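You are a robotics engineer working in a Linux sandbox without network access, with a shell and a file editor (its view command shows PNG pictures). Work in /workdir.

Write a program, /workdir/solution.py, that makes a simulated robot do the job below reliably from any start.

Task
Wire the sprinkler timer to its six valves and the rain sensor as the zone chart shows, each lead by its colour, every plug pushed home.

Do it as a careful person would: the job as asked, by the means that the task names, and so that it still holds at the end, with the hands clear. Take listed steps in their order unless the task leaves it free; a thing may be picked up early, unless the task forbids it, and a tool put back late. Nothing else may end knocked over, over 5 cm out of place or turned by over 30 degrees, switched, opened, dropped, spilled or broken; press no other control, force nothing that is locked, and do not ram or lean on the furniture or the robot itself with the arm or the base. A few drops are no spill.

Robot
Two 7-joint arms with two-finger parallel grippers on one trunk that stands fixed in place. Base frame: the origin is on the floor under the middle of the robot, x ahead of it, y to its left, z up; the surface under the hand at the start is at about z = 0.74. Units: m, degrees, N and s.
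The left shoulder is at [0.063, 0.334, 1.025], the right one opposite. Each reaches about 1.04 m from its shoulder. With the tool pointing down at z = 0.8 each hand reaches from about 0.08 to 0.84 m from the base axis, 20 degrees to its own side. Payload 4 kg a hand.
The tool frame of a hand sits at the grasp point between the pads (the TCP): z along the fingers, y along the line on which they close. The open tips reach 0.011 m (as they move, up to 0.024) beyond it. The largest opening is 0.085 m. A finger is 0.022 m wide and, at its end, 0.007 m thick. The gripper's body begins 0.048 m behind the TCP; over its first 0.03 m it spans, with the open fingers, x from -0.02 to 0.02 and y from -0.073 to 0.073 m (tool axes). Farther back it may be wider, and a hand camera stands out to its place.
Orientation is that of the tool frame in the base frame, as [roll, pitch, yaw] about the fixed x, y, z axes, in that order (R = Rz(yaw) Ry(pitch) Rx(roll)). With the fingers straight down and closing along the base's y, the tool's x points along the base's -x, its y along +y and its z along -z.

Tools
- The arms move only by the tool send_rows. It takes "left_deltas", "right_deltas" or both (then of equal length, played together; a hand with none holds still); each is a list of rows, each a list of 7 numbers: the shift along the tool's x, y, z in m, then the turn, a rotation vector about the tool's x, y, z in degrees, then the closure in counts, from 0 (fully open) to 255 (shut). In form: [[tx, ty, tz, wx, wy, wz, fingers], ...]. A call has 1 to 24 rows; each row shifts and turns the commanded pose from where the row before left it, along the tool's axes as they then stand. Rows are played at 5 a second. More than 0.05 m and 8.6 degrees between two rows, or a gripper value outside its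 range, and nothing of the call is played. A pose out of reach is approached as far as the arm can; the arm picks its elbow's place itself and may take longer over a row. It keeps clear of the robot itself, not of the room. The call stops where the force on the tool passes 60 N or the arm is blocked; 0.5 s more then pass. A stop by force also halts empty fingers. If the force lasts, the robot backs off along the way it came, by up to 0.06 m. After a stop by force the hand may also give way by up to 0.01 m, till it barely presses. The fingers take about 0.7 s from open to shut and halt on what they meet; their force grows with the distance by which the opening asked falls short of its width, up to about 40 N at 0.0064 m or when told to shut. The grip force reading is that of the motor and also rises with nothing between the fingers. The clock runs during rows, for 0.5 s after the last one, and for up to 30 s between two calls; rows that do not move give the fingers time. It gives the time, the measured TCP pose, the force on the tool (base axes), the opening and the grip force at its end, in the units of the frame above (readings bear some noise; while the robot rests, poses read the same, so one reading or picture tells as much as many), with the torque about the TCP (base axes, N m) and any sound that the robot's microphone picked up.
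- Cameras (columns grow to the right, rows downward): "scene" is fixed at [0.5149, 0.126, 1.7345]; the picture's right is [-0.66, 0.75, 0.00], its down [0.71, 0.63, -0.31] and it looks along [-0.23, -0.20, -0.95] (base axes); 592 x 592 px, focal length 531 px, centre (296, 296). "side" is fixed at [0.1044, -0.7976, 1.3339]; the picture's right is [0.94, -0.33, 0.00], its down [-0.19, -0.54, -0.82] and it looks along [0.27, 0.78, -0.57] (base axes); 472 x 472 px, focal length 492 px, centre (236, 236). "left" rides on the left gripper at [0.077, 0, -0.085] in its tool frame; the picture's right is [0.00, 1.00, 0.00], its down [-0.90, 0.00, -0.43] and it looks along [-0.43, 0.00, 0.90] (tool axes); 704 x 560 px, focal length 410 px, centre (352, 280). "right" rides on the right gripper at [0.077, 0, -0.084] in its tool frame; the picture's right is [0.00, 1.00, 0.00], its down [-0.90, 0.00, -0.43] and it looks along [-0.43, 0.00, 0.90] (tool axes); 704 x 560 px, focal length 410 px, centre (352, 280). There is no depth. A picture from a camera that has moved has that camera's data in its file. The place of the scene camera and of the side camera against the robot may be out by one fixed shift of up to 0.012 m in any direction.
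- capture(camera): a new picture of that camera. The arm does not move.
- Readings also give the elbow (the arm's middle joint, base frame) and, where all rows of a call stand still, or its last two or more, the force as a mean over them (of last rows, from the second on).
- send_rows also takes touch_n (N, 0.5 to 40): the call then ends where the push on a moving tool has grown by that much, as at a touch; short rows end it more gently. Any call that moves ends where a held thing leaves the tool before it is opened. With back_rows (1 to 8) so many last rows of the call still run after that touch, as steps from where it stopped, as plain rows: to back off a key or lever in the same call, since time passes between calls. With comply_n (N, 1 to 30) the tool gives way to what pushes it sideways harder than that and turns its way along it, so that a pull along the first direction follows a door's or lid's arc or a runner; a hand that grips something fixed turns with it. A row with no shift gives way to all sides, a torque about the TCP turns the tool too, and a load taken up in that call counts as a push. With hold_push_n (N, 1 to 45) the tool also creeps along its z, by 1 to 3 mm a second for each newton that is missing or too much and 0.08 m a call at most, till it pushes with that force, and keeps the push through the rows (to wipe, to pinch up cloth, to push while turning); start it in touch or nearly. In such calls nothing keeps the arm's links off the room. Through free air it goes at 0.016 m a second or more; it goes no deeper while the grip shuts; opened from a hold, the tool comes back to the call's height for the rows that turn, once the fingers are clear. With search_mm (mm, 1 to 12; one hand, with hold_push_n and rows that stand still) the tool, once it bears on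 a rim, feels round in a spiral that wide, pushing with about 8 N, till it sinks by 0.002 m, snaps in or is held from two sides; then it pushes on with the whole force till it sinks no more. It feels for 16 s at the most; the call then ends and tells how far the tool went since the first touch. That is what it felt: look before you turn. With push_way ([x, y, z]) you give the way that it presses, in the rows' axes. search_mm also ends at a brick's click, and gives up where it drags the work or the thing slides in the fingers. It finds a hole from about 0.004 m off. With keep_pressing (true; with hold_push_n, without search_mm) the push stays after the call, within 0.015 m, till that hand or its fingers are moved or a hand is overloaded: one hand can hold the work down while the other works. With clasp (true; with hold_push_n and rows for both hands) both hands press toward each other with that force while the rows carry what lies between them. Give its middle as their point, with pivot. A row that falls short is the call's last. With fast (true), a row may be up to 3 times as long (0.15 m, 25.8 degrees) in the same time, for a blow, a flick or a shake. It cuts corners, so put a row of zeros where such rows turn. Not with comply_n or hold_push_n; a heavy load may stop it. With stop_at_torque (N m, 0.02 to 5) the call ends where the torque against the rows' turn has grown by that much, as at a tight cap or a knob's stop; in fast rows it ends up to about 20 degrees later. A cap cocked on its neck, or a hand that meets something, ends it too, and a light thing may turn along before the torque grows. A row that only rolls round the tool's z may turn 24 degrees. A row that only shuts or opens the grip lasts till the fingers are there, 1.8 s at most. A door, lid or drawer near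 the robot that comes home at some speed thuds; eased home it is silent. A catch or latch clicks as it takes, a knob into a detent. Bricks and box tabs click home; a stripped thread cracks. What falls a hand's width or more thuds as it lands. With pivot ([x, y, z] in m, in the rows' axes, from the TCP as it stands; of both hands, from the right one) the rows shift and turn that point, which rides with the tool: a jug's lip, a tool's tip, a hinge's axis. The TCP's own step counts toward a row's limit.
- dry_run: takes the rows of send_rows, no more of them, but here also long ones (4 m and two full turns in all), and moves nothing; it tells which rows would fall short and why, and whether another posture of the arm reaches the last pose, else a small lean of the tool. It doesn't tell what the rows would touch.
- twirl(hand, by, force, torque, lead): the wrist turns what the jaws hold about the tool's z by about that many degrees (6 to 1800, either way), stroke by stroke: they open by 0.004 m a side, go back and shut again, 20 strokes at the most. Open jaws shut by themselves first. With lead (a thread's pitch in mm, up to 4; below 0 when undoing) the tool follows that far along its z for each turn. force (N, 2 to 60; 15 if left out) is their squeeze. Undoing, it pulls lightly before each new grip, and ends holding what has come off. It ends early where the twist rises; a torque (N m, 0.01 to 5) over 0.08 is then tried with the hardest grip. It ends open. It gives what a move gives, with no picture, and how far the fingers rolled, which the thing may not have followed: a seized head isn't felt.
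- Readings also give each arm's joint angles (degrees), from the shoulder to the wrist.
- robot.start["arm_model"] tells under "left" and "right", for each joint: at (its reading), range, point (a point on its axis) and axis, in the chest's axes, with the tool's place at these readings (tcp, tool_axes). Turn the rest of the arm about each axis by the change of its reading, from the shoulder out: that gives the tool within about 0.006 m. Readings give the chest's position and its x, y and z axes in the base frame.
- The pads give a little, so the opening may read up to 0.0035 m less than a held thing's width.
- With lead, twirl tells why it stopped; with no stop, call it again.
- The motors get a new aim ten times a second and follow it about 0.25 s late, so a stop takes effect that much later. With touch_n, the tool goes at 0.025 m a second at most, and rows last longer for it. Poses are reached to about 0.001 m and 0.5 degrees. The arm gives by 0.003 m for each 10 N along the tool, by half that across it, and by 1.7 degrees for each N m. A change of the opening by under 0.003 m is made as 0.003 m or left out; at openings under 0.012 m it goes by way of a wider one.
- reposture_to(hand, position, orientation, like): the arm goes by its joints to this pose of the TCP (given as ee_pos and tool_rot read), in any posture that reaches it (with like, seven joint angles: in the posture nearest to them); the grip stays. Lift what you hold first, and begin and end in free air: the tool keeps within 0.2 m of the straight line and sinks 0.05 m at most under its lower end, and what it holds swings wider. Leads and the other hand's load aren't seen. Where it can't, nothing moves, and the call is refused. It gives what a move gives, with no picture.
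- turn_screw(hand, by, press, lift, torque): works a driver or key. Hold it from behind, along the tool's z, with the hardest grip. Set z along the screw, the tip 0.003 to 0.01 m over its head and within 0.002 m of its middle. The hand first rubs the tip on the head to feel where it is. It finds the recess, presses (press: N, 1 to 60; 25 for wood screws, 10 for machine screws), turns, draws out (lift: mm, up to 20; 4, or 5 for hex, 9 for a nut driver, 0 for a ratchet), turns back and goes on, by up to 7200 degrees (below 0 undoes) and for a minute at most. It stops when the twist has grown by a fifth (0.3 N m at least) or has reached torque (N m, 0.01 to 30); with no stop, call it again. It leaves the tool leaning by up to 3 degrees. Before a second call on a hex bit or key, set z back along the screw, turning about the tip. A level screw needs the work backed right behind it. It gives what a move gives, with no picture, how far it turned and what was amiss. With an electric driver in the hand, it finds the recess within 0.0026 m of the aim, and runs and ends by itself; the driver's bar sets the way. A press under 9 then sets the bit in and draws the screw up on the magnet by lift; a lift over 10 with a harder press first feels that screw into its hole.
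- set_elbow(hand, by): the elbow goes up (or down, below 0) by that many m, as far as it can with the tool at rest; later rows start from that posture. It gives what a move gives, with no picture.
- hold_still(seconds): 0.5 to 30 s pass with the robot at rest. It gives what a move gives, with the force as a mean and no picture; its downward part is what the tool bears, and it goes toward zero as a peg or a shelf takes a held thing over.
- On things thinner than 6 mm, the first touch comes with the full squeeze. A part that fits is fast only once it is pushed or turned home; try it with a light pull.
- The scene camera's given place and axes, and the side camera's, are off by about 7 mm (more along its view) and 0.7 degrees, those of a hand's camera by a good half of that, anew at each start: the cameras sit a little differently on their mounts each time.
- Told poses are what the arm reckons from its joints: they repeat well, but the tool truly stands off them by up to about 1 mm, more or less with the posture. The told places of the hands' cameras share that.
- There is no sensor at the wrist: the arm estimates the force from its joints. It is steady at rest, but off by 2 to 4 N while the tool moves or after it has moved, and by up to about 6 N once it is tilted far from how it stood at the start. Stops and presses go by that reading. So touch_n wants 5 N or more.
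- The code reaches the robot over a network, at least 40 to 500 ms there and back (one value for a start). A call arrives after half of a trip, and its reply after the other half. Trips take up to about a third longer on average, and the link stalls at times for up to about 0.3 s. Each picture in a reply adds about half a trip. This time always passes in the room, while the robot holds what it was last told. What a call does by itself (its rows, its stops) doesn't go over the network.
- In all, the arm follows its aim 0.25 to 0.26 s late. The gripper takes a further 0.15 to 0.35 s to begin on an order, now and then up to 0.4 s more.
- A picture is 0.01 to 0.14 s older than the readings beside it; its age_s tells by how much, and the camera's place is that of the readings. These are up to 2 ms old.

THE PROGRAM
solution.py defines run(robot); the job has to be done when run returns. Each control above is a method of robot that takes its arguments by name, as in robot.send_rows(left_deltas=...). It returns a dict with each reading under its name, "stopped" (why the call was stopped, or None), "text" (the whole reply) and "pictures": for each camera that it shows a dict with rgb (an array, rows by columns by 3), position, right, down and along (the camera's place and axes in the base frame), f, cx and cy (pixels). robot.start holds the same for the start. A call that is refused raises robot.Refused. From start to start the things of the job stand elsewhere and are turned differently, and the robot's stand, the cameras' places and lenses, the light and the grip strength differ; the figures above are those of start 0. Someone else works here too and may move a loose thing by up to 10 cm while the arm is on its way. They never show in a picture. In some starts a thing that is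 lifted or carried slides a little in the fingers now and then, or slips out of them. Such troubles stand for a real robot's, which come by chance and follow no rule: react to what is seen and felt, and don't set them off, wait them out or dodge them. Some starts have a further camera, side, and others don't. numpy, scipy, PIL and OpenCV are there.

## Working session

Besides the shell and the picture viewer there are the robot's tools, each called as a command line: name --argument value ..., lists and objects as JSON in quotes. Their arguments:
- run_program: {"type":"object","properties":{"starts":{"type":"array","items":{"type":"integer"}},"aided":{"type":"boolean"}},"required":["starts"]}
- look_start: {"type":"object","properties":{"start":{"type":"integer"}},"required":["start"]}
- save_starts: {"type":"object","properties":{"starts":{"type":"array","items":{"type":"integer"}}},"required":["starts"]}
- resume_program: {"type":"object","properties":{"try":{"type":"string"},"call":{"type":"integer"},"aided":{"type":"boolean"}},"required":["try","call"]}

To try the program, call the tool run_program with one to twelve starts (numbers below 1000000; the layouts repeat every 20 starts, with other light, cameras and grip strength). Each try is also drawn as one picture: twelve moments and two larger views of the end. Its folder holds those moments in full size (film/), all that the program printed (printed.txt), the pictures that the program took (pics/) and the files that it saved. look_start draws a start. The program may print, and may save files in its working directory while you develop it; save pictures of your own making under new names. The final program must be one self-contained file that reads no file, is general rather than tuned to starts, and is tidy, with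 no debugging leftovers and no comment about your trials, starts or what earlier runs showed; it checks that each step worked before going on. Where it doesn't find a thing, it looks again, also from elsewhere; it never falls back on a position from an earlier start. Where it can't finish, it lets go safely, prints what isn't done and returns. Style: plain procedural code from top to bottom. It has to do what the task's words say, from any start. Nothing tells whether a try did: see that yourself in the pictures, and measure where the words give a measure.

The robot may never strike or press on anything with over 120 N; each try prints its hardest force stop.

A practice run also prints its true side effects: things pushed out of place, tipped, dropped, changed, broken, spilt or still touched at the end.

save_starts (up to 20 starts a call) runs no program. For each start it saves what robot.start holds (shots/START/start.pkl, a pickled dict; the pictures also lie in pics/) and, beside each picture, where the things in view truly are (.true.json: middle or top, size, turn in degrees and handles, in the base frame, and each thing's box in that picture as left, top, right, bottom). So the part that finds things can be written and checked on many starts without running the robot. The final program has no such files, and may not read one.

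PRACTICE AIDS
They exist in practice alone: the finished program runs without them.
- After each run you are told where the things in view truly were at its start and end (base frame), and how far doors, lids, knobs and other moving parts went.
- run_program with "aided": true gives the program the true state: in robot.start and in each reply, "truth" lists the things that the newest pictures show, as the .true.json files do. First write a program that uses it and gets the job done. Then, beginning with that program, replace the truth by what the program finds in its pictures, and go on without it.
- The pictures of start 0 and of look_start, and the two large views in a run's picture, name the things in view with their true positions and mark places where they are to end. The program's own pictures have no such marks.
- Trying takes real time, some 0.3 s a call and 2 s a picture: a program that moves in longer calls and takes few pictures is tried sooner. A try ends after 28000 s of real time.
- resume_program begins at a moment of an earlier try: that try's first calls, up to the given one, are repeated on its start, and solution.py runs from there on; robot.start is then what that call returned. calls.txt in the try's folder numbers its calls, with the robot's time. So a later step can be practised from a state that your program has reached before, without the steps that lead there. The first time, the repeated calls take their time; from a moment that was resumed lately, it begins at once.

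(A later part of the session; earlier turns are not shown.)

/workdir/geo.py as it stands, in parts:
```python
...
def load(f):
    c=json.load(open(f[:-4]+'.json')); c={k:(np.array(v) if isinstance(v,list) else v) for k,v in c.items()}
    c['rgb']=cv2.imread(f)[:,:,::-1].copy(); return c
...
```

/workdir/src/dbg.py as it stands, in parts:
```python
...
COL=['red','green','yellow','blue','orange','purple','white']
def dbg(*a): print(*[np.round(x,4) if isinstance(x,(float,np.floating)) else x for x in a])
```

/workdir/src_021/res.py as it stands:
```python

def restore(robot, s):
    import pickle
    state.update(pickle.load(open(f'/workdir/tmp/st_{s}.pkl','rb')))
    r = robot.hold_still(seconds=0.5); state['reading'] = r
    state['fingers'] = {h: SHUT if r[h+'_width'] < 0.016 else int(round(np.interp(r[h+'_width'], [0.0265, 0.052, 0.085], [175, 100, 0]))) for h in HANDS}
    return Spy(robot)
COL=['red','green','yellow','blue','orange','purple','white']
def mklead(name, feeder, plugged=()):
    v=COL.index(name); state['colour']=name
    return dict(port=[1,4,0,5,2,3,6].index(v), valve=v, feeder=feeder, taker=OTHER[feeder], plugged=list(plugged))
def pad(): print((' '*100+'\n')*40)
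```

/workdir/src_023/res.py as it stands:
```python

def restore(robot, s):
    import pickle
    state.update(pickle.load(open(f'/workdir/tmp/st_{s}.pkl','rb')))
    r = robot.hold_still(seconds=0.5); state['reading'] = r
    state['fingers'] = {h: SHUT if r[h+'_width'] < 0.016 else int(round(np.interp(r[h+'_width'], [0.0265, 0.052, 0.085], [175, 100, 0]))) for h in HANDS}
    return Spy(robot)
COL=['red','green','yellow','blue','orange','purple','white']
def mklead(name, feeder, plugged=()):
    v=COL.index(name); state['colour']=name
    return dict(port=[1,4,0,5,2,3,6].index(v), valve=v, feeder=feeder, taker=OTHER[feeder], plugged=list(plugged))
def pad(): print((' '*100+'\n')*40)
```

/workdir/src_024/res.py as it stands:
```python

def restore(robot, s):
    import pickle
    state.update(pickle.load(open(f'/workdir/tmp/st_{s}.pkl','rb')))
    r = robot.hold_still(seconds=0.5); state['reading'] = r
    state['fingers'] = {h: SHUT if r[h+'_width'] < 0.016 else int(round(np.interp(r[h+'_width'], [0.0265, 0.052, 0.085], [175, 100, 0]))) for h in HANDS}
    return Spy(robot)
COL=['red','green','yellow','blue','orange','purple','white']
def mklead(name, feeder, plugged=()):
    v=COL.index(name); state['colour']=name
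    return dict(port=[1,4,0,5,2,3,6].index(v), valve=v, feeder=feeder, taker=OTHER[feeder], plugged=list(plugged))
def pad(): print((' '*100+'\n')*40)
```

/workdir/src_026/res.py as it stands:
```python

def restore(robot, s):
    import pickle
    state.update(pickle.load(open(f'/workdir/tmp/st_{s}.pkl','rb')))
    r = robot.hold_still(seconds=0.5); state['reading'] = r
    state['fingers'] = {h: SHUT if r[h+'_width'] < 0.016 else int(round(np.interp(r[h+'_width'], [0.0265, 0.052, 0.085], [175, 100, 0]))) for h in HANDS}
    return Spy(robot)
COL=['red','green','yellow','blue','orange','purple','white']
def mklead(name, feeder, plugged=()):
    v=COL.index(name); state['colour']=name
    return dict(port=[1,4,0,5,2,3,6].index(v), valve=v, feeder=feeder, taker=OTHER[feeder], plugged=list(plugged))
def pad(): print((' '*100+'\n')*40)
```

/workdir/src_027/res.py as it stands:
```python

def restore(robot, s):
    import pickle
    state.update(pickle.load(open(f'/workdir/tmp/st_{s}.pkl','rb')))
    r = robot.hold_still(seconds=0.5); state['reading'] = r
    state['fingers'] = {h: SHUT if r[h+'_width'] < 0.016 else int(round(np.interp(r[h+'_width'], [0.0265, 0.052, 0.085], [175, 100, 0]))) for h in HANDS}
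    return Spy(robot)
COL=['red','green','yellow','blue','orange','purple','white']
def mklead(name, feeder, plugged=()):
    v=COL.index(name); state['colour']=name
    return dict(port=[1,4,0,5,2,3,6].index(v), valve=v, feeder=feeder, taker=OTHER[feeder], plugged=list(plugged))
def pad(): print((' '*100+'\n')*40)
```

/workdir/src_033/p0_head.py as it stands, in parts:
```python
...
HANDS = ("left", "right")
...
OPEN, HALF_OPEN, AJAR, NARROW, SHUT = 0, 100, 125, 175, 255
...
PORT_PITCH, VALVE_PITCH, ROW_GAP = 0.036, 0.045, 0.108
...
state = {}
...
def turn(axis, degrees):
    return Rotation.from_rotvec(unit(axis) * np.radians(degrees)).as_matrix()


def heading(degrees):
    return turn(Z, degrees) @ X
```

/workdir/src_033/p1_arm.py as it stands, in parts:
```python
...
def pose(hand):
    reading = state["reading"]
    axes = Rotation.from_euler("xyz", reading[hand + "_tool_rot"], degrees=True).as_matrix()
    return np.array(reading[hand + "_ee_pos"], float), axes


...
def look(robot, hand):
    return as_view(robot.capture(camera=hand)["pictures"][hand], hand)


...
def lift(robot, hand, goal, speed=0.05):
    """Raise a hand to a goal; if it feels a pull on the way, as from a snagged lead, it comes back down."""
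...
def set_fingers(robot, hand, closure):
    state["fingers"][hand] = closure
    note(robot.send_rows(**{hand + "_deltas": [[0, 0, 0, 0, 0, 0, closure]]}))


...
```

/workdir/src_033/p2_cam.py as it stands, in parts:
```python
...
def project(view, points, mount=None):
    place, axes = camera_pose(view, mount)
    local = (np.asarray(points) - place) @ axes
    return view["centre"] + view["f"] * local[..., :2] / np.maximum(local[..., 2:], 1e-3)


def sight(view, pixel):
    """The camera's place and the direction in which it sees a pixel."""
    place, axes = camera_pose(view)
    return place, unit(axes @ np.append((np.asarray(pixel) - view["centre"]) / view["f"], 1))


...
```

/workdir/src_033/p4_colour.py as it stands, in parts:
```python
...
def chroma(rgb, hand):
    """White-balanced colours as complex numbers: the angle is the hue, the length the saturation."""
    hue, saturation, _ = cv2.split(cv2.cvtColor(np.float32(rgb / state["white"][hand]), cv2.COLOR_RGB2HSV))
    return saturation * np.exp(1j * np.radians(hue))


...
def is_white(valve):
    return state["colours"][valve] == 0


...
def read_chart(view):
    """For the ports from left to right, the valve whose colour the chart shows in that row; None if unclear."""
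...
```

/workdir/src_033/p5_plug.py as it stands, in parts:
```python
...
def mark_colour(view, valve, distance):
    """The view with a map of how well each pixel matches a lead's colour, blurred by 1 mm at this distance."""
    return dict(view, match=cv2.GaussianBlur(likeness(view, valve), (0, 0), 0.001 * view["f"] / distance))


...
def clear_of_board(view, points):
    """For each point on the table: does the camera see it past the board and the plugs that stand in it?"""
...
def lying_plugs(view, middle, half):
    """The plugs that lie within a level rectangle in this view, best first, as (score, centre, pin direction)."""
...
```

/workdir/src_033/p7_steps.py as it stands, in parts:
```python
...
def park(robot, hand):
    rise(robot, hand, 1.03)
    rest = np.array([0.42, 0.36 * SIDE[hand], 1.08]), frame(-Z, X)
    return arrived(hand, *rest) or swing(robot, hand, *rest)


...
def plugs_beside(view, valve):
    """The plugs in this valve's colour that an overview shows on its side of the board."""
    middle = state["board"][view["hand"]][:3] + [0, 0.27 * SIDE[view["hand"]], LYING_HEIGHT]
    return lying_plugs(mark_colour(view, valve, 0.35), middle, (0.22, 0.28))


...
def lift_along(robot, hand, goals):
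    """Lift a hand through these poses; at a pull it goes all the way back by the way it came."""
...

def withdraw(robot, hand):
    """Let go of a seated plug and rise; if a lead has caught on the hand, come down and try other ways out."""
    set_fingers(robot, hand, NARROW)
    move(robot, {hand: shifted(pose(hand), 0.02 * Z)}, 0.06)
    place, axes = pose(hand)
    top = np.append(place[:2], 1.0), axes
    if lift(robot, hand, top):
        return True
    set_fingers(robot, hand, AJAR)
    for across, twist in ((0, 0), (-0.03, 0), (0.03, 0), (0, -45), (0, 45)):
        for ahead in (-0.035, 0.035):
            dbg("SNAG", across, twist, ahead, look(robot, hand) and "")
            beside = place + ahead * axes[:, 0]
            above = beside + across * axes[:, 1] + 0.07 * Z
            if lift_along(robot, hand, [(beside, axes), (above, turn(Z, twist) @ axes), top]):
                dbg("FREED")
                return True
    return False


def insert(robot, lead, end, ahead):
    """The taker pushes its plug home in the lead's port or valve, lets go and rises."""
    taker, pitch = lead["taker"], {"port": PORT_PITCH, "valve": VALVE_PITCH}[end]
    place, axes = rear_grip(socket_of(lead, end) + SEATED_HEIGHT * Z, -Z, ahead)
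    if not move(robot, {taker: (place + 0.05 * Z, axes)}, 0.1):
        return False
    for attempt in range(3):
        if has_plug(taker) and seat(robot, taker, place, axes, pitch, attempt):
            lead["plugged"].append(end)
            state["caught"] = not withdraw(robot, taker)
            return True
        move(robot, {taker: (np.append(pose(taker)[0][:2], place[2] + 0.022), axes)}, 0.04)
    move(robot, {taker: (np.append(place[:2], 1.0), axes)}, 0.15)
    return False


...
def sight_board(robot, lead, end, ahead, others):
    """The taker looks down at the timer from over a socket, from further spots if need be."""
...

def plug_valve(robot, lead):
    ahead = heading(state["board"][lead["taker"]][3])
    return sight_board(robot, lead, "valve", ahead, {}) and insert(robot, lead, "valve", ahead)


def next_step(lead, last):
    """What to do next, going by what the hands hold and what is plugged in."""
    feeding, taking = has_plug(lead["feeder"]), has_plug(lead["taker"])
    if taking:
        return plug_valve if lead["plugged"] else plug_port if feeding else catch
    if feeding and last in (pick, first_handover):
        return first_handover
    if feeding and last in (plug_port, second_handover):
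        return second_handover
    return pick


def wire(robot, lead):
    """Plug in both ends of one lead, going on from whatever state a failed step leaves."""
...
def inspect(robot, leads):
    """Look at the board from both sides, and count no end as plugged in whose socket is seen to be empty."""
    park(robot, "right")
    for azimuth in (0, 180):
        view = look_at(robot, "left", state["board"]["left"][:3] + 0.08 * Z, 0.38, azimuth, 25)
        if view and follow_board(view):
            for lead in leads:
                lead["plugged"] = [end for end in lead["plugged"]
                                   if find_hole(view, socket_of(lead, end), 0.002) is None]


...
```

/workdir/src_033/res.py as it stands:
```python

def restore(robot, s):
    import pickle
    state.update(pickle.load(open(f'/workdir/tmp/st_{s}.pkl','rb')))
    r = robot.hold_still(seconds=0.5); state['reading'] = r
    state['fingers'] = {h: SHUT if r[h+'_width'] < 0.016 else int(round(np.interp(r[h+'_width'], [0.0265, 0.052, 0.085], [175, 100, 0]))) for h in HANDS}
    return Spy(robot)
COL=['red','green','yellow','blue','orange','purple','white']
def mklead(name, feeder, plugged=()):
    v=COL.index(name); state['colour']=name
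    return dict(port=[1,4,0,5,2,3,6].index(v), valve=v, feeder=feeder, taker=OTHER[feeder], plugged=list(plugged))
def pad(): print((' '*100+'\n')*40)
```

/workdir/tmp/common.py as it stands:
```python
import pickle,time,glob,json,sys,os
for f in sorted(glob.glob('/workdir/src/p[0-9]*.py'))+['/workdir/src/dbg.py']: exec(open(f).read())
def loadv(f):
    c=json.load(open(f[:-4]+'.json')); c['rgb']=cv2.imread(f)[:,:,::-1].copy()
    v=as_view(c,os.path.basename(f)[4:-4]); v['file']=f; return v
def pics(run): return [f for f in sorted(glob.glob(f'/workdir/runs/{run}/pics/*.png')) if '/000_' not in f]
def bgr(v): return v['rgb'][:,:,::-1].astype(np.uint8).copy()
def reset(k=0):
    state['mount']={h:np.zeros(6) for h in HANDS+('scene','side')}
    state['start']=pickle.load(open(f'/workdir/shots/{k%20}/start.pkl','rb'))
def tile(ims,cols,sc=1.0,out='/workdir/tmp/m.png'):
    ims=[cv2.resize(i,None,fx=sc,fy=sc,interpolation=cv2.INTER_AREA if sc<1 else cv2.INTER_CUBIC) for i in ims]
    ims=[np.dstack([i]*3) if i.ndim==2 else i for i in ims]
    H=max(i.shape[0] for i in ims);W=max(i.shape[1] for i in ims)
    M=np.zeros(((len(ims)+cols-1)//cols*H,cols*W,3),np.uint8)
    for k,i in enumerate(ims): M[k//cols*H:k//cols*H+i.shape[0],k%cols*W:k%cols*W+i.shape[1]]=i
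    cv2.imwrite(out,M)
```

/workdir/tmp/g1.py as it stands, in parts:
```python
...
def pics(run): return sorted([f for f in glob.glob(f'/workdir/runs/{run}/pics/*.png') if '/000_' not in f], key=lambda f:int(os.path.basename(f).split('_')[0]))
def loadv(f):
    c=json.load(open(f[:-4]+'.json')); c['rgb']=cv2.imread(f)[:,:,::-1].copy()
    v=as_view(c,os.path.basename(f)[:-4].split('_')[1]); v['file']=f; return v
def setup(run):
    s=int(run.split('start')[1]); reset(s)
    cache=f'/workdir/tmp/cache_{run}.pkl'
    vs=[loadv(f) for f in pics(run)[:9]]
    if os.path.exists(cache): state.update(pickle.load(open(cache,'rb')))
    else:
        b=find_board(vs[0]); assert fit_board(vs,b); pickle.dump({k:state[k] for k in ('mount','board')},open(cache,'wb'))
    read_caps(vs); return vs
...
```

View /workdir/tmp/m.png

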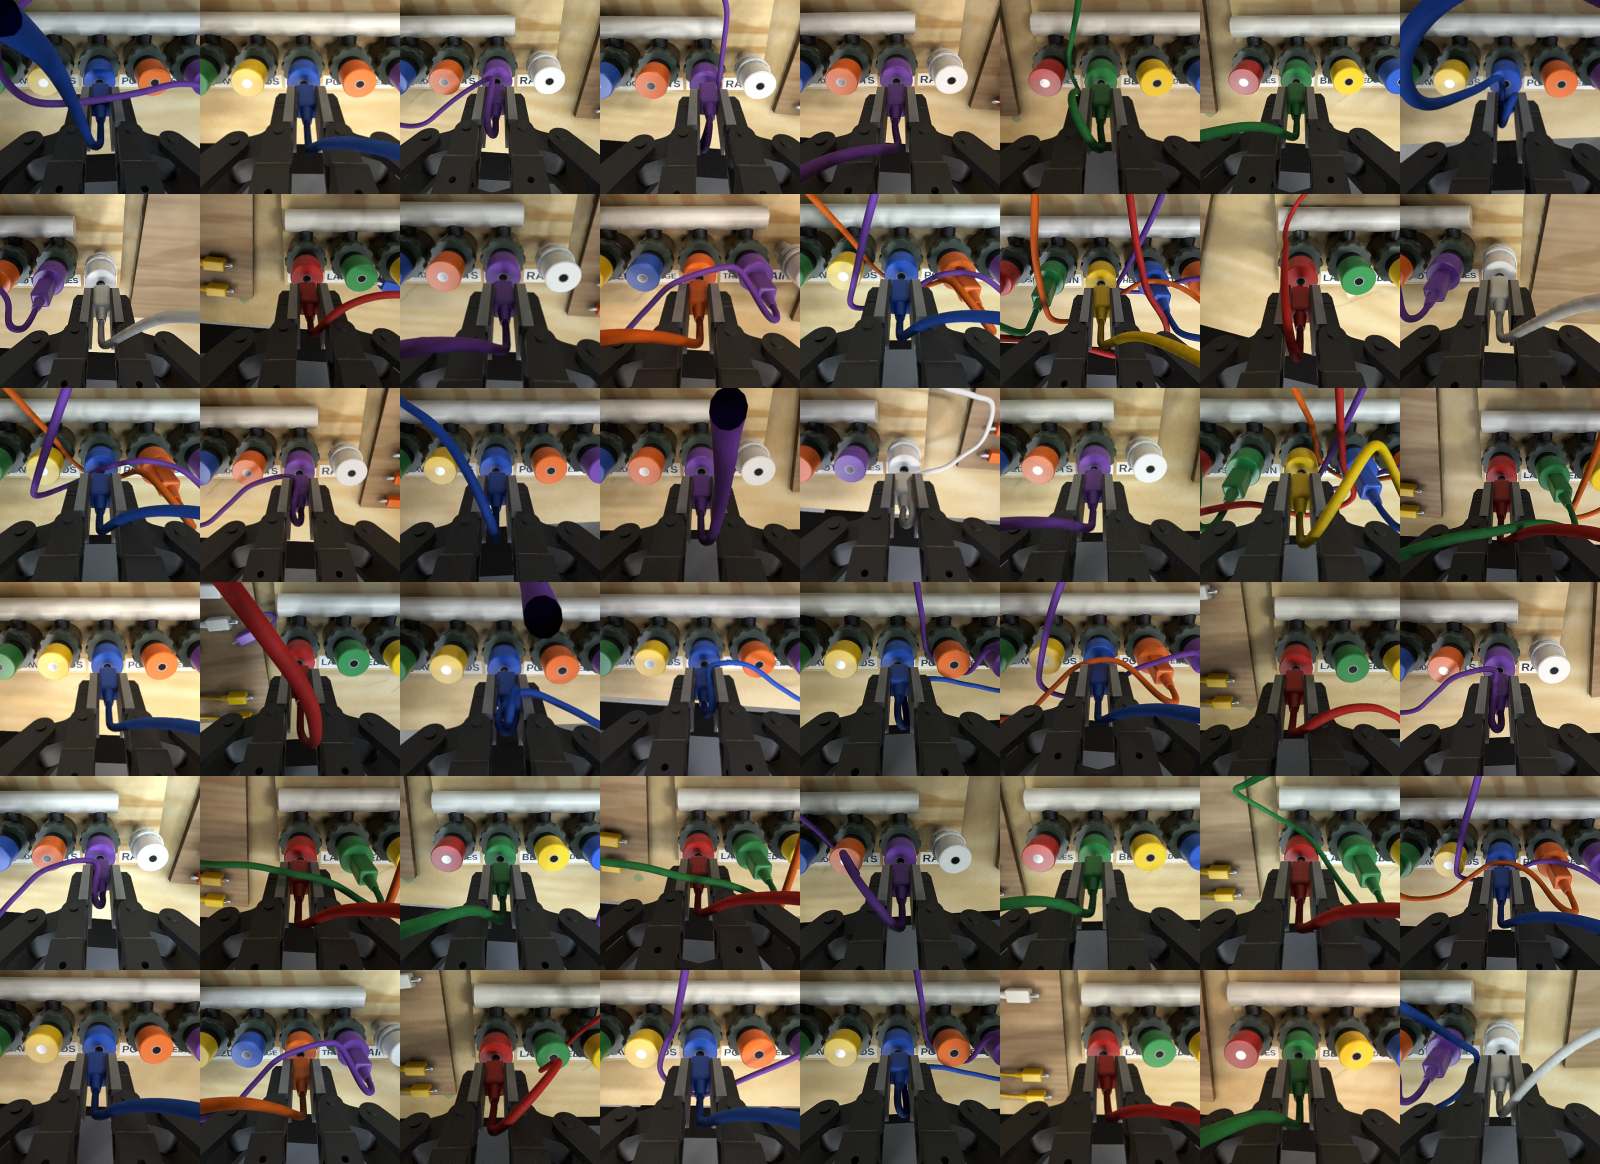

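View /workdir/tmp/m2.png

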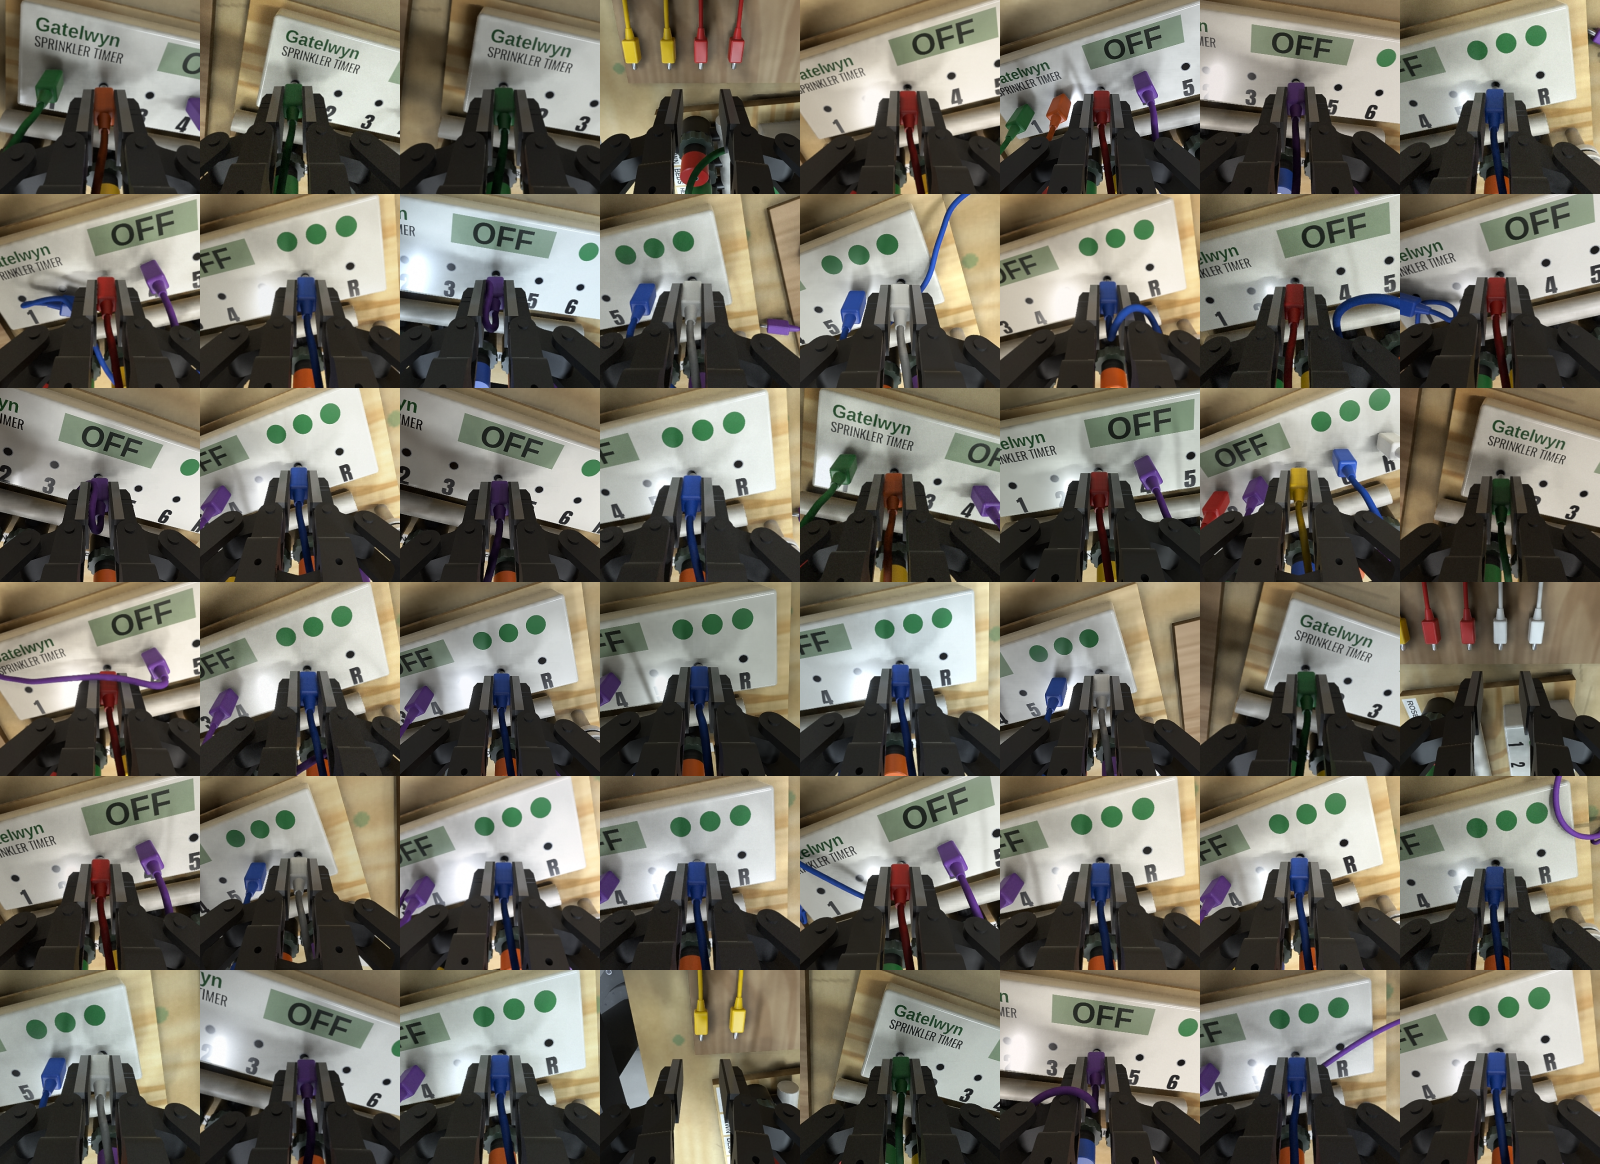

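```bash
cd /workdir; nproc; python - <<'E'
import re
p='src/p7_steps.py'; s=open(p).read()
old=s[s.index('def withdraw(robot, hand):'):s.index('def insert(robot')]
new='''def withdraw(robot, hand, slides):
    """Let go of a seated plug, slide out of the bend of its lead and rise; at a pull, go back and try other ways."""
    set_fingers(robot, hand, NARROW)
    place, axes = pose(hand)
    top = np.append((place + slides[0] * axes[:, 0])[:2], 1.0), axes
    for slide in slides:
        beside = place + slide * axes[:, 0]
        if lift_along(robot, hand, [(beside, axes), (beside + 0.07 * Z, axes), top]):
            return True
        dbg("SNAG", slide, look(robot, hand) and "")
    if lift(robot, hand, (place + 0.02 * Z, axes)):
        set_fingers(robot, hand, AJAR)
    place = pose(hand)[0]
    for across, twist in ((0, 0), (-0.03, 0), (0.03, 0), (0, -45), (0, 45)):
        for slide in (-0.035, 0.035):
            beside = place + slide * axes[:, 0]
            above = beside + across * axes[:, 1] + 0.07 * Z
            if lift_along(robot, hand, [(beside, axes), (above, turn(Z, twist) @ axes), top]):
                dbg("FREED")
                return True
            dbg("SNAG", across, twist, slide, look(robot, hand) and "")
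    return False


'''
s=s.replace(old,new)
s=s.replace('''    taker, pitch = lead["taker"], {"port": PORT_PITCH, "valve": VALVE_PITCH}[end]
''','''    taker, pitch = lead["taker"], {"port": PORT_PITCH, "valve": VALVE_PITCH}[end]
    slides = {"port": (0, 0.035, -0.035), "valve": (-0.035, -0.055, 0)}[end]
''')
s=s.replace('not withdraw(robot, taker)','not withdraw(robot, taker, slides)')
s=s.replace('''def plug_valve(robot, lead):
    ahead = heading(state["board"][lead["taker"]][3])
    return sight_board(robot, lead, "valve", ahead, {}) and insert(robot, lead, "valve", ahead)
''','''def plug_last(robot, lead):
    """The taker pushes its plug into the one socket of this lead that is still empty."""
    end = "valve" if "port" in lead["plugged"] else "port"
    ahead = heading(state["board"][lead["taker"]][3])
    return sight_board(robot, lead, end, ahead, {}) and insert(robot, lead, end, ahead)
''').replace('return plug_valve if','return plug_last if')
old=s[s.index('    for lead in leads:\n        if not state["caught"]:'):s.index('    for lead in leads:\n        for end in sorted(')]
new='''    for _ in range(2):
        unfinished = [lead for lead in leads if len(lead["plugged"]) < 2]
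        for lead in unfinished:
            if not state["caught"]:
                state["colour"] = COL[lead["valve"]]  # dbg
                dbg("==== LEAD", state["colour"])
                wire(robot, lead)
        state["colour"] = None  # dbg
        if unfinished and not state["caught"]:
            inspect(robot, leads)
    if state["caught"]:
        print("Not done: a hand is caught in a lead and stays where it is, so as not to drag the board.")
        for hand in HANDS:
            set_fingers(robot, hand, NARROW)
    else:
        for hand in HANDS:
            park(robot, hand)
'''
s=s.replace(old,new)
open(p,'w').write(s)
E
grep -n plug_valve src/*.py tmp/steps.sh; cat src/p4_colour.py | sed -n 25,90p
```

```text
2
src/t_inj.py:5:        'F6': ('plug_valve', 1, 'taker'), 'G1': 'catch', 'G2': 'plug_port', 'G3': 'plug_valve', 'G4': 'first_handover', 'G5': 'second_handover'}
src/t_inj.py:30:for _n in ('pick', 'first_handover', 'catch', 'plug_port', 'second_handover', 'plug_valve'): wrap_step(_n)
    colours = np.median(least_glare.real, axis=0) + 1j * np.median(least_glare.imag, axis=0)
    state["colours"] = np.where(np.abs(colours) < 0.2, 0, colours)


def is_white(valve):
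    return state["colours"][valve] == 0


def likeness(view, valve):
    """For each pixel, from 0 to 1: is its colour nearer to this valve's cap than to other caps and the background?"""
    def distance(samples):
        return np.abs(palette[:, None] - np.ravel(samples)).min(axis=1)

    colours = chroma(cv2.GaussianBlur(view["rgb"], (0, 0), 0.7), view["hand"])
    index = np.int32(np.round(50 + 50 * colours.real) * 101 + np.round(50 + 50 * colours.imag))
    palette = (np.arange(-50, 51)[:, None] + 1j * np.arange(-50, 51)).ravel() / 50
    shades = np.outer(state["colours"], np.linspace(0.65, 1.4, 13))
    own = distance(shades[valve])
    lit = np.clip((view["light"] - 25) / 15, 0, 1)
    common = palette[(np.bincount(index[lit > 0], minlength=len(palette)) > 0.002 * index.size)
                     & (own > (0.2 if is_white(valve) else 0.06))]
    rivals = distance(np.concatenate([np.delete(shades, valve, axis=0).ravel(), common]))
    if is_white(valve):
        lit = np.clip((view["light"] / np.percentile(view["light"], 75) - 0.6) / 0.2, 0, 1)
    return np.float32(np.clip(0.5 + (rivals - own) / 0.1, 0, 1)[index] * lit)


def find_bars(view, valve):
    """Middle and direction, in pixels, of each bar in this valve's colour behind the board."""
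    mask = cv2.morphologyEx(np.uint8(likeness(view, valve) > 0.4), cv2.MORPH_OPEN, np.ones((4, 4)))
    board = state["board"][view["hand"]]
    bars = []
    for outline in cv2.findContours(mask, cv2.RETR_EXTERNAL, cv2.CHAIN_APPROX_NONE)[0]:
        middle, size, angle = cv2.minAreaRect(outline)
        place, ray = sight(view, middle)
        behind = (place + ray * (TABLE_Z - place[2]) / min(ray[2], -0.01) - board[:3]) @ heading(board[3])
        if max(size) > max(40, 3.5 * min(size)) and behind > ROW_GAP:
            bars.append((middle, angle + 90 * (size[1] > size[0])))
    return bars


def read_chart(view):
    """For the ports from left to right, the valve whose colour the chart shows in that row; None if unclear."""
    whites = [valve for valve in range(7) if is_white(valve)]
    options = {valve: find_bars(view, valve) for valve in range(7) if valve not in whites}
    if len(whites) > 1 or not all(options.values()):
        return None
    centre = np.median([np.mean([middle for middle, _ in bars], axis=0) for bars in options.values()], axis=0)
    bars = {valve: min(options[valve], key=lambda bar: np.linalg.norm(bar[0] - centre)) for valve in options}
    angles = np.array([angle for _, angle in bars.values()])
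    slant = np.angle(np.exp(2j * np.radians(angles)).sum()) / 2
    down = np.array([-np.sin(slant), np.cos(slant)])
    down *= -np.sign(down @ (Z @ view["axes"])[:2])
    order = sorted(bars, key=lambda valve: down @ bars[valve][0])
    gaps = np.diff([down @ bars[valve][0] for valve in order])
    gaps = gaps / np.median(gaps)
    wide = np.flatnonzero(gaps > 1.5)
    if np.abs(wrap(2 * (angles - np.degrees(slant)))).max() > 20 or np.abs(gaps - gaps.round().clip(1, 2)).max() > 0.3:
        return None
    if len(wide) > len(whites):
        return None
    white_row = wide[0] + 1 if len(wide) else len(order)
    return order[:white_row] + whites + order[white_row:]
```

```bash
cd /workdir; python - <<'E'
p='src/p4_colour.py'; s=open(p).read()
s=s.replace('''def likeness(view, valve):
''','''def broad_areas(colours):
    """For each pixel: does its colour prevail far round it, as that of a surface does and that of a lead does not?"""
    small = np.uint8(np.dstack([colours.real, colours.imag, 0 * colours.real])[::4, ::4] * 100 + 100.5)
    around = cv2.resize(cv2.medianBlur(small, 31), colours.shape[::-1]) / 100 - 1
    return np.abs(around[..., 0] + 1j * around[..., 1] - colours) < 0.15


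def likeness(view, valve):
''')
s=s.replace('''    common = palette[(np.bincount(index[lit > 0], minlength=len(palette)) > 0.002 * index.size)
                     & (own > (0.2 if is_white(valve) else 0.06))]
''','''    counts = np.bincount(index[(lit > 0) & broad_areas(colours)], minlength=len(palette))
    common = palette[(counts > 0.002 * index.size) & (own > (0.2 if is_white(valve) else 0.06))]
''')
open(p,'w').write(s)
E
sed -i 's/plug_valve/plug_last/g' src/t_inj.py
python tmp/g1.py
```

```text
{'left': array([255.    , 251.6928, 236.2931], dtype=float32), 'right': array([255.    , 249.1942, 229.0437], dtype=float32)} [('red', np.float32(0.79), 2), ('green', np.float32(0.59), 131), ('yellow', np.float32(0.7), 51), ('blue', np.float32(0.68), -134), ('orange', np.float32(0.68), 21), ('purple', np.float32(0.53), -90), ('white', np.float32(0.0), 0)]
745 [222 271] [239. 211.  82.] 0.63 50 1.0 [(np.float64(0.8785976371909255), array([0.3   , 0.138 , 0.7555]), array([-0., -1.,  0.]))]
745 [262 271] [233. 205.  81.] 0.63 50 1.0 [(np.float64(0.8446021006064045), array([0.335 , 0.138 , 0.7555]), array([-0., -1.,  0.]))]
748 [244 250] [204. 162.  28.] 0.85 46 1.0 [(np.float64(0.9618669273342424), array([0.3   , 0.138 , 0.7555]), array([-0., -1.,  0.])), (np.float64(0.7555794002999047), array([0.301 , 0.148 , 0.7555]), array([-0., -1.,  0.]))]
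748 [298 250] [206. 165.  31.] 0.84 46 1.0 [(np.float64(0.9018940472291739), array([0.335 , 0.138 , 0.7555]), array([-0.0523, -0.9986,  0.    ])), (np.float64(0.7724142698389688), array([0.335 , 0.148 , 0.7555]), array([-0.0523, -0.9986,  0.    ]))]
751 [350 241] [202. 160.  25.] 0.87 46 1.0 [(np.float64(0.9927200650365512), array([0.3   , 0.138 , 0.7555]), array([-0., -1.,  0.])), (np.float64(0.7909271896740887), array([0.301 , 0.148 , 0.7555]), array([ 0.0523, -0.9986,  0.    ]))]
751 [428 240] [207. 167.  45.] 0.77 46 1.0 [(np.float64(0.9765017463242326), array([0.335 , 0.138 , 0.7555]), array([-0., -1.,  0.])), (np.float64(0.804106382826523), array([0.334 , 0.148 , 0.7555]), array([-0.0698, -0.9976,  0.    ]))]
762 [276 243] [205. 162.  25.] 0.87 46 1.0 [(np.float64(0.9938836880309578), array([0.3   , 0.138 , 0.7555]), array([-0., -1.,  0.])), (np.float64(0.7867006578248938), array([0.301 , 0.148 , 0.7555]), array([ 0.0523, -0.9986,  0.    ]))]
762 [354 243] [204. 162.  37.] 0.8 45 1.0 [(np.float64(0.9673290626066372), array([0.335 , 0.138 , 0.7555]), array([-0., -1.,  0.])), (np.float64(0.8188709838343359), array([0.336 , 0.148 , 0.7555]), array([-0., -1.,  0.]))]
```

View /workdir/tmp/m.png

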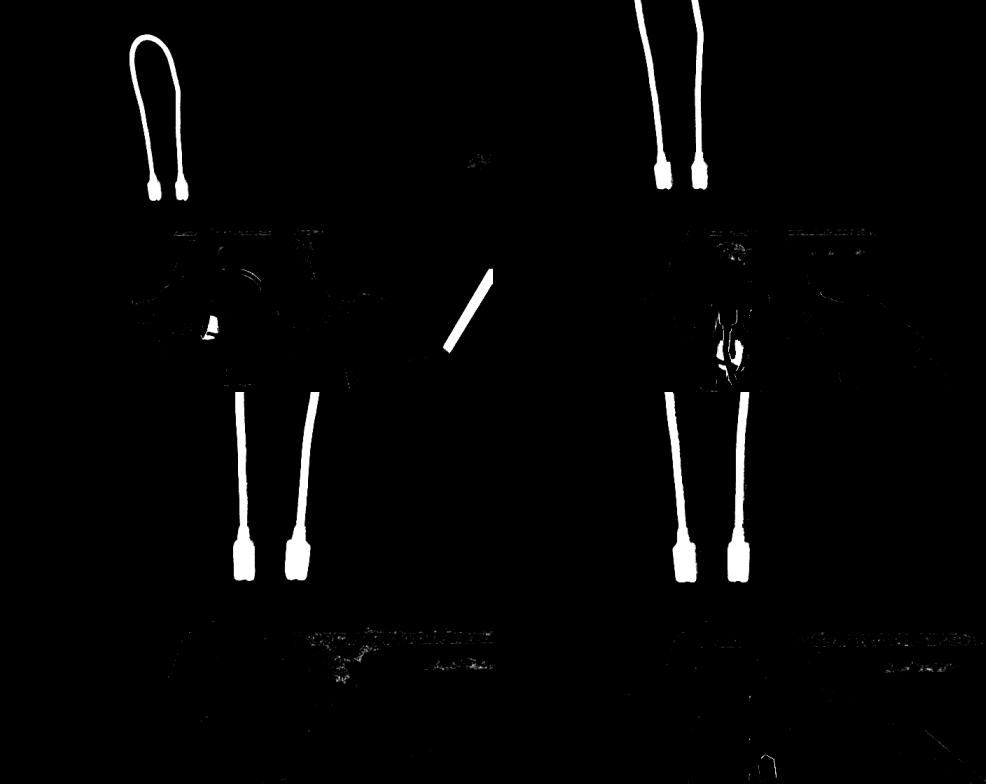

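```bash
cd /workdir; cat > tmp/h2.py <<'E'
exec(open('/workdir/tmp/g1.py').read().split("if __name__")[0])
new_broad=broad_areas
CH=[1,4,0,5,2,3,6]
def both(fn):
    global broad_areas
    broad_areas=lambda c: True
    a=fn(); broad_areas=new_broad
    return a,fn()
def do(run):
    vs=setup(run); fs=pics(run); out=[]
    k=9; v=loadv(fs[k]); ch=both(lambda: read_chart(v))
    while ch[0] is None and k<18: k+=1; v=loadv(fs[k]); ch=both(lambda: read_chart(v))
    out.append(f'chart {k} '+('same' if ch[0]==ch[1] else str(ch)))
    where={}
    for f in fs[k+1:k+3]:
        v=loadv(f)
        for valve in range(7):
            a,b=both(lambda: plugs_beside(v,valve))
            if len(a)!=len(b) or any(min(np.linalg.norm(p[1]-q[1]) for q in b)>0.003 for p in a) or any(p[0]-q[0]>0.05 for p,q in zip(a,b)):
                out.append(f'OV {v["hand"]} {COL[valve]} {[round(p[0],2) for p in a]} {[round(p[0],2) for p in b]}')
    near=[]
    for f in fs[k+3:]:
        c=json.load(open(f[:-4]+'.json'))
        if not (0.90<c['position'][2]<0.95 and c['along'][2]<-0.7): continue
        v=loadv(f); tool=v['axes']@np.array([[0,-0.9,-0.43],[1,0,0],[0,-0.43,0.9]]).T.T if 0 else None
        pl,ray=sight(v,[352,241]); mid=pl+ray*(0.7555-pl[2])/ray[2]
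        if not clear_of_board(v,mid[None])[0]: continue
        px=project(v,mid).round().astype(int)
        ch=chroma(v['rgb'][px[1]-8:px[1]+9,px[0]-8:px[0]+9],v['hand']); ch=np.median(ch.real)+1j*np.median(ch.imag)
        valve=int(np.argmin([np.abs(c*np.linspace(.65,1.4,13)-ch).min() for c in state['colours']]))
        a,b=both(lambda: lying_plugs(mark_colour(v,valve,0.2),mid,(0.016,0.016)))
        sa,sb=[round(float(x[0][0]),2) if x else 0 for x in (a,b)]
        d=round(float(np.linalg.norm(a[0][1]-b[0][1])*1000)) if a and b else -1
        near.append(f'{COL[valve][:2]}{sa}/{sb}'+(f'd{d}' if d else ''))
    return run+' '+' | '.join(out)+' || '+' '.join(near)
if __name__=='__main__':
    import multiprocessing as mp
    cv2.setNumThreads(1)
    runs=[r for r in sorted(os.listdir('runs')) if r[:3] in sys.argv[1:]]
    with mp.Pool(2) as p:
        for r in p.imap(do,runs): print(r,flush=True)
E
OMP_NUM_THREADS=1 OPENBLAS_NUM_THREADS=1 timeout 560 python tmp/h2.py 033 027 024 023 2>&1 | cut -c1-400
```

```text
023_start109 chart 9 same || pu0.96/0.96 gr0.92/0.92 or0.96/0.96 bl0.98/0.98 wh0.91/0.91 re0.96/0.96 ye0.99/0.99 or0/0d-1
023_start110 chart 9 same || pu0.95/0.95 gr0.96/0.96 or0.98/0.98 bl0.99/0.99 wh0.97/0.97 re0.99/0.99 wh0/0d-1 ye0.99/1.0 wh0/0d-1
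023_start111 chart 9 same || pu0.99/0.99 gr0.99/0.99 or1.0/1.0 bl0.98/0.98 wh0.94/0.94 re0.98/0.98 ye0.99/0.99
023_start112 chart 9 same || pu0.99/0.99 gr0.98/0.98 or1.0/1.0 bl0.99/0.99 wh0.97/0.97 re0.99/0.99 ye0.98/0.98
023_start113 chart 9 same || pu0.97/0.97 gr0.98/0.98 or0.99/0.99 bl0.93/0.93 wh0.93/0.93 wh0/0d-1 re0.94/0.94 ye0.98/0.98
023_start114 chart 9 same || pu0.96/0.96 gr0.97/0.97 wh0/0d-1 or0.97/0.97 bl0.98/0.98 wh0.9/0.9 re0.99/0.99 ye1.0/1.0
023_start115 chart 9 same || pu0.99/0.99 gr0.97/0.97 or1.0/1.0 bl0.99/0.99 wh0.97/0.97 re0.99/0.99 ye1.0/1.0
023_start116 chart 9 same || pu0.95/0.95 gr0.97/0.97 or0.97/0.97 bl0.99/0.99 wh0.98/0.98 wh0.77/0.77 wh0.91/0.91 wh0.82/0.82 re0.99/0.99 wh0/0d-1 ye0.93/0.93
023_start117 chart 9 same || pu0.97/0.97 gr0.97/0.97 or1.0/1.0 bl0.96/0.96 wh0/0d-1 wh0.87/0.88 gr0/0d-1 re0.98/0.98 wh0/0d-1 ye0.99/0.99 wh0/0d-1
023_start118 chart 9 same || pu0.98/0.98 gr0.98/0.98 or0.99/0.99 bl0.98/0.98 wh0.96/0.96 re0.99/0.99 ye0.99/0.99
023_start119 chart 9 same || pu0.96/0.96 gr0.94/0.94 or0.99/0.99 bl0.97/0.97 wh0.97/0.97 re0.96/0.96 ye0.98/0.98
023_start120 chart 9 same || pu0.98/0.98 gr0.98/0.98 or0.99/0.99 bl0.99/0.99 wh0.91/0.91 re0.99/0.99 ye1.0/1.0
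024_start121 chart 9 same || pu0.98/0.98 gr0.95/0.95 or0.99/0.99 bl0.94/0.94 wh0.93/0.93 re0.96/0.96 ye0.99/0.99
024_start122 chart 9 same || pu0.96/0.96 gr0.97/0.97 or0.99/0.99 bl0.98/0.98 wh0/0d-1 wh0.92/0.92 gr0/0d-1 re0.99/0.99 wh0/0d-1 ye0.99/0.99 wh0/0d-1
024_start123 chart 9 same | OV left yellow [np.float64(0.98), np.float64(0.98)] [np.float64(0.99), np.float64(0.91)] || pu0.96/0.96 gr0.97/0.97 or1.0/1.0 bl0.97/0.97 wh0/0d-1 wh0.94/0.95 gr0/0d-1 re0.99/0.99 wh0/0d-1 ye0.99/0.99 wh0/0d-1
024_start124 chart 9 same || pu0.98/0.98 gr0.97/0.97 or0.97/0.97 bl0.99/0.99 wh0.83/0.83 re0.99/0.99 ye0.99/0.99
024_start129 chart 9 same || pu0.96/0.96 gr0.94/0.94 or0.98/0.98 bl0.98/0.98 wh0.92/0.92 re0.97/0.97 wh0/0d-1 ye0.99/0.99
024_start131 chart 9 same || pu0.98/0.99 gr0.98/0.98 or1.0/1.0 bl0.99/0.99 wh0.88/0.89 re0.98/0.98 ye0.99/0.99
024_start132 chart 9 same || pu0.98/0.98 gr0.99/0.99 or1.0/1.0 bl0.98/0.98 wh0.98/0.98 re0.99/0.99 ye1.0/1.0
024_start133 chart 9 same || pu0.94/0.95 wh0/0d-1 gr0.97/0.97 wh0/0d-1 or0.99/0.99 wh0/0d-1 bl0.93/0.93 wh0.89/0.89 re0.94/0.94 ye0.98/0.98
024_start136 chart 9 same || pu0.97/0.97 gr0.94/0.94 or0.98/0.98 bl0.98/0.98 wh0.97/0.97 re0.99/0.99 ye0.98/0.98
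024_start137 chart 9 same || pu0.95/0.95 gr0.95/0.95 or0.99/0.99 bl0.99/0.99 wh0.92/0.87d1 re0.99/0.99 ye0.98/0.98
024_start138 chart 9 same || pu0.97/0.97 gr0.98/0.98 or0.98/0.98 bl0.99/0.99 gr0/0d-1 wh0.95/0.95 wh0/0d-1 re0.99/0.99 wh0/0d-1 ye0.99/0.99 wh0/0d-1
024_start139 chart 9 same || pu0.95/0.95 gr0.96/0.96 or0.99/0.99 bl0.95/0.95 wh0.96/0.96 re0.96/0.96 ye0.99/0.99
027_start200 chart 9 same || pu0.96/0.96 gr0.98/0.98 or0.99/0.99 bl0.98/0.98 wh0.88/0.88 re0.98/0.98 ye1.0/1.0
027_start205 chart 9 same || pu0.99/0.99 gr0.99/0.99 or0.99/0.99 bl0.99/0.99 wh0.95/0.95 re0.97/0.97 ye0.99/0.99
027_start206 chart 9 same || pu0.96/0.96 gr0.93/0.93 or0.98/0.98 bl0.97/0.97 wh0.9/0.91 re0.99/0.99 ye0.98/0.98
027_start207 chart 9 same || pu0.97/0.97 gr0.95/0.95 or0.99/0.99 bl0.99/0.99 wh0.72/0.72 re0.99/0.99 ye1.0/1.0
027_start208 chart 9 same || pu0.98/0.98 gr0.98/0.98 or0.99/0.99 bl0.98/0.98 wh0.9/0.9 re0.99/0.99 ye0.99/0.99
027_start209 chart 9 same || pu0.96/0.96 gr0.97/0.97 or0.98/0.98 bl0.97/0.97 wh0.86/0.86 re0.96/0.96 ye0.99/0.99
027_start210 chart 9 same || pu0.94/0.94 gr0.95/0.95 or0.98/0.98 bl0.99/0.99 wh0.81/0.81 re0.99/0.99 ye0.99/0.99
027_start211 chart 9 same || pu0.98/0.98 gr0.99/0.99 or1.0/1.0 bl0.99/0.99 wh0.89/0.91 re0.98/0.98 ye0.99/0.99
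027_start213 chart 9 same || pu0.98/0.98 gr0.95/0.95 or0.99/0.99 bl0.97/0.97 wh0.92/0.92 re0.95/0.95 ye0.97/0.97
027_start214 chart 9 same || pu0.95/0.95 gr0.95/0.95 or0.99/0.99 bl0.98/0.98 wh0.79/0.83 re0.99/0.99 ye1.0/1.0
027_start215 chart 9 same || pu0.98/0.98 gr0.99/0.99 or0.98/0.98 bl0.98/0.98 wh0.95/0.95 re0.99/0.99 ye0.99/0.99
027_start216 chart 9 same || pu0.96/0.96 gr0.95/0.95 or0.98/0.98 bl0.99/0.99 wh0.95/0.95 re0.99/0.99 ye0.99/0.99
033_start201 chart 9 same || pu0.98/0.98 gr0.98/0.98 or1.0/1.0 bl0.94/0.94 wh0.91/0.91 re0.97/0.97 ye1.0/1.0
033_start202 chart 9 same || pu0.97/0.97 gr0.96/0.96 or0.99/0.99 bl0.97/0.97 wh0.9/0.9 re0.94/0.94 ye0.97/0.97
033_start203 chart 9 same || pu0.95/0.95 gr0.97/0.97 or1.0/1.0 bl0.98/0.98 wh0.94/0.94 re0.97/0.97 ye0.99/0.99
033_start204 chart 9 same || pu0.97/0.97 gr0.98/0.98 or0.99/0.99 bl0.97/0.97 wh0.95/0.95 re0.99/0.99 ye0.96/0.96
033_start212 chart 9 same || pu0.98/0.99 gr0.98/0.98 or1.0/1.0 bl0.99/0.99 wh0.98/0.98 re0.99/0.99 ye0.99/0.99
033_start217 chart 9 same || pu0.98/0.98 gr0.97/0.97 or0.98/0.98 bl0.97/0.97 wh0.85/0.85 re0.97/0.97 ye0.97/0.97
033_start218 chart 9 same || pu0.97/0.97 gr0.94/0.94 or0.99/0.99 bl0.98/0.98 wh0.97/0.97 re0.99/0.99 ye0.98/0.98
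033_start219 chart 9 same || pu0.95/0.95 gr0.95/0.95 or1.0/1.0 bl0.94/0.94 wh0.94/0.95 re0.95/0.95 ye0.99/0.99
033_start227 chart 9 same || pu0.98/0.98 gr0.99/0.99 or0.95/0.95 bl0.98/0.98 wh0.93/0.93 re0.99/0.99 ye0.99/0.99
033_start229 chart 9 same || pu0.96/0.96 gr0.94/0.94 or1.0/1.0 bl0.98/0.98 wh0.9/0.9 re0.99/0.99 ye0.99/0.99
033_start236 chart 9 same || pu0.98/0.98 gr0.97/0.97 or0.98/0.98 bl0.99/0.99 wh0.95/0.95 re0.98/0.98 ye0.99/0.99
033_start240 chart 9 same || pu0.98/0.98 gr0.96/0.96 or0.99/0.99 bl0.98/0.98 wh0.68/0.79 re0.99/0.99 ye0/0.99d-1 ye0/0.96d-1 ye0/0.99d-1 ye0/0.98d-1 ye0/0.99d-1 ye0/0.96d-1 ye0/0.98d-1 ye0/0.97d-1
```

```bash
cd /workdir; cat > src/t_x.py <<'E'

def run(robot):
    robot=restore(robot,101); B='right'; A='left'
    print(withdraw(robot,B,(-0.035, -0.055, 0))); look(robot,B)
    pad()
E
./mk.sh src/res.py src/t_x.py
```

```text
(no output)
```

resume_program --try "033_start236" --call 608

```text
start 236: the program ran to its end; ended at 1153 s after 6 calls; force stops 0; side effects: none; picture: runs/037_start236/film.png
truly, at the start (base frame, m): orange lead middle [0.363, -0.272, 0.752]; orange plug middle [0.334, -0.174, 0.755], turned -155.0 degrees; orange plug middle [0.369, -0.17, 0.755], turned -48.0 degrees; yellow lead middle [0.318, 0.397, 0.752]; yellow plug middle [0.3, 0.297, 0.755], turned -106.0 degrees; yellow plug middle [0.336, 0.297, 0.755], turned -66.0 degrees; red lead middle [0.386, 0.398, 0.752]; red plug middle [0.368, 0.297, 0.755], turned -49.0 degrees; red plug middle [0.404, 0.297, 0.755], turned -82.0 degrees; white lead middle [0.454, 0.398, 0.752]; white plug middle [0.436, 0.297, 0.755], turned -72.0 degrees; white plug middle [0.472, 0.297, 0.755], turned -30.0 degrees; green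 lead middle [0.43, -0.264, 0.752]; green plug middle [0.401, -0.166, 0.755], turned -70.0 degrees; green plug middle [0.437, -0.162, 0.755], turned 8.0 degrees; blue lead middle [0.522, 0.398, 0.752]
truly, at the end (base frame, m): orange lead middle [0.435, 0.114, 0.84]; orange plug middle [0.522, 0.142, 0.802], turned 105.0 degrees; orange plug middle [0.407, 0.031, 0.83], turned 88.0 degrees; yellow lead middle [0.318, 0.397, 0.752]; yellow plug middle [0.3, 0.297, 0.755], turned 99.0 degrees; yellow plug middle [0.336, 0.297, 0.755], turned 109.0 degrees; red lead middle [0.386, 0.398, 0.752]; red plug middle [0.368, 0.297, 0.755], turned 70.0 degrees; red plug middle [0.404, 0.297, 0.755], turned 105.0 degrees; white lead middle [0.468, -0.107, 0.861]; white plug middle [0.512, -0.038, 0.802], turned 75.0 degrees; white plug middle [0.402, -0.059, 0.83], turned 87.0 degrees; green lead middle [0.476, 0.213, 0.896]; green plug middle [0.525, 0.178, 0.802], turned 103.0 degrees; green plug middle [0.416, 0.166, 0.83], turned 88.0 degrees; blue lead middle [0.434, 0.006, 0.851]
```

```bash
cd /workdir; grep -v '^ *$' runs/037_start236/printed.txt | cut -c1-200; python final.py
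```

```text
  #1 1142.4 send r [0.402, -0.0573, 0.852] [180, 0, -3] F [-0.5, 0.2, 2.1] w 0.0269 q [25, 33, -20, 104, 16, 46, -56] 
  #2 1144.7 send r [0.3676, -0.0553, 0.8515] [180, 0, -3] F [0.8, 0.7, 1.6] w 0.0269 q [27, 30, -20, 109, 15, 43, -60] 
  #3 1148.4 send r [0.3672, -0.0551, 0.922] [180, 0, -3] F [0.5, 0.5, 0.0] w 0.0269 q [25, 24, -22, 103, 11, 55, -56] 
  #4 1152.3 send r [0.3675, -0.0547, 1.0001] [180, 0, -3] F [-0.7, 0.9, 1.2] w 0.0269 q [24, 18, -23, 95, 8, 68, -53] 
True
  #5 capture right
1140 lines
```

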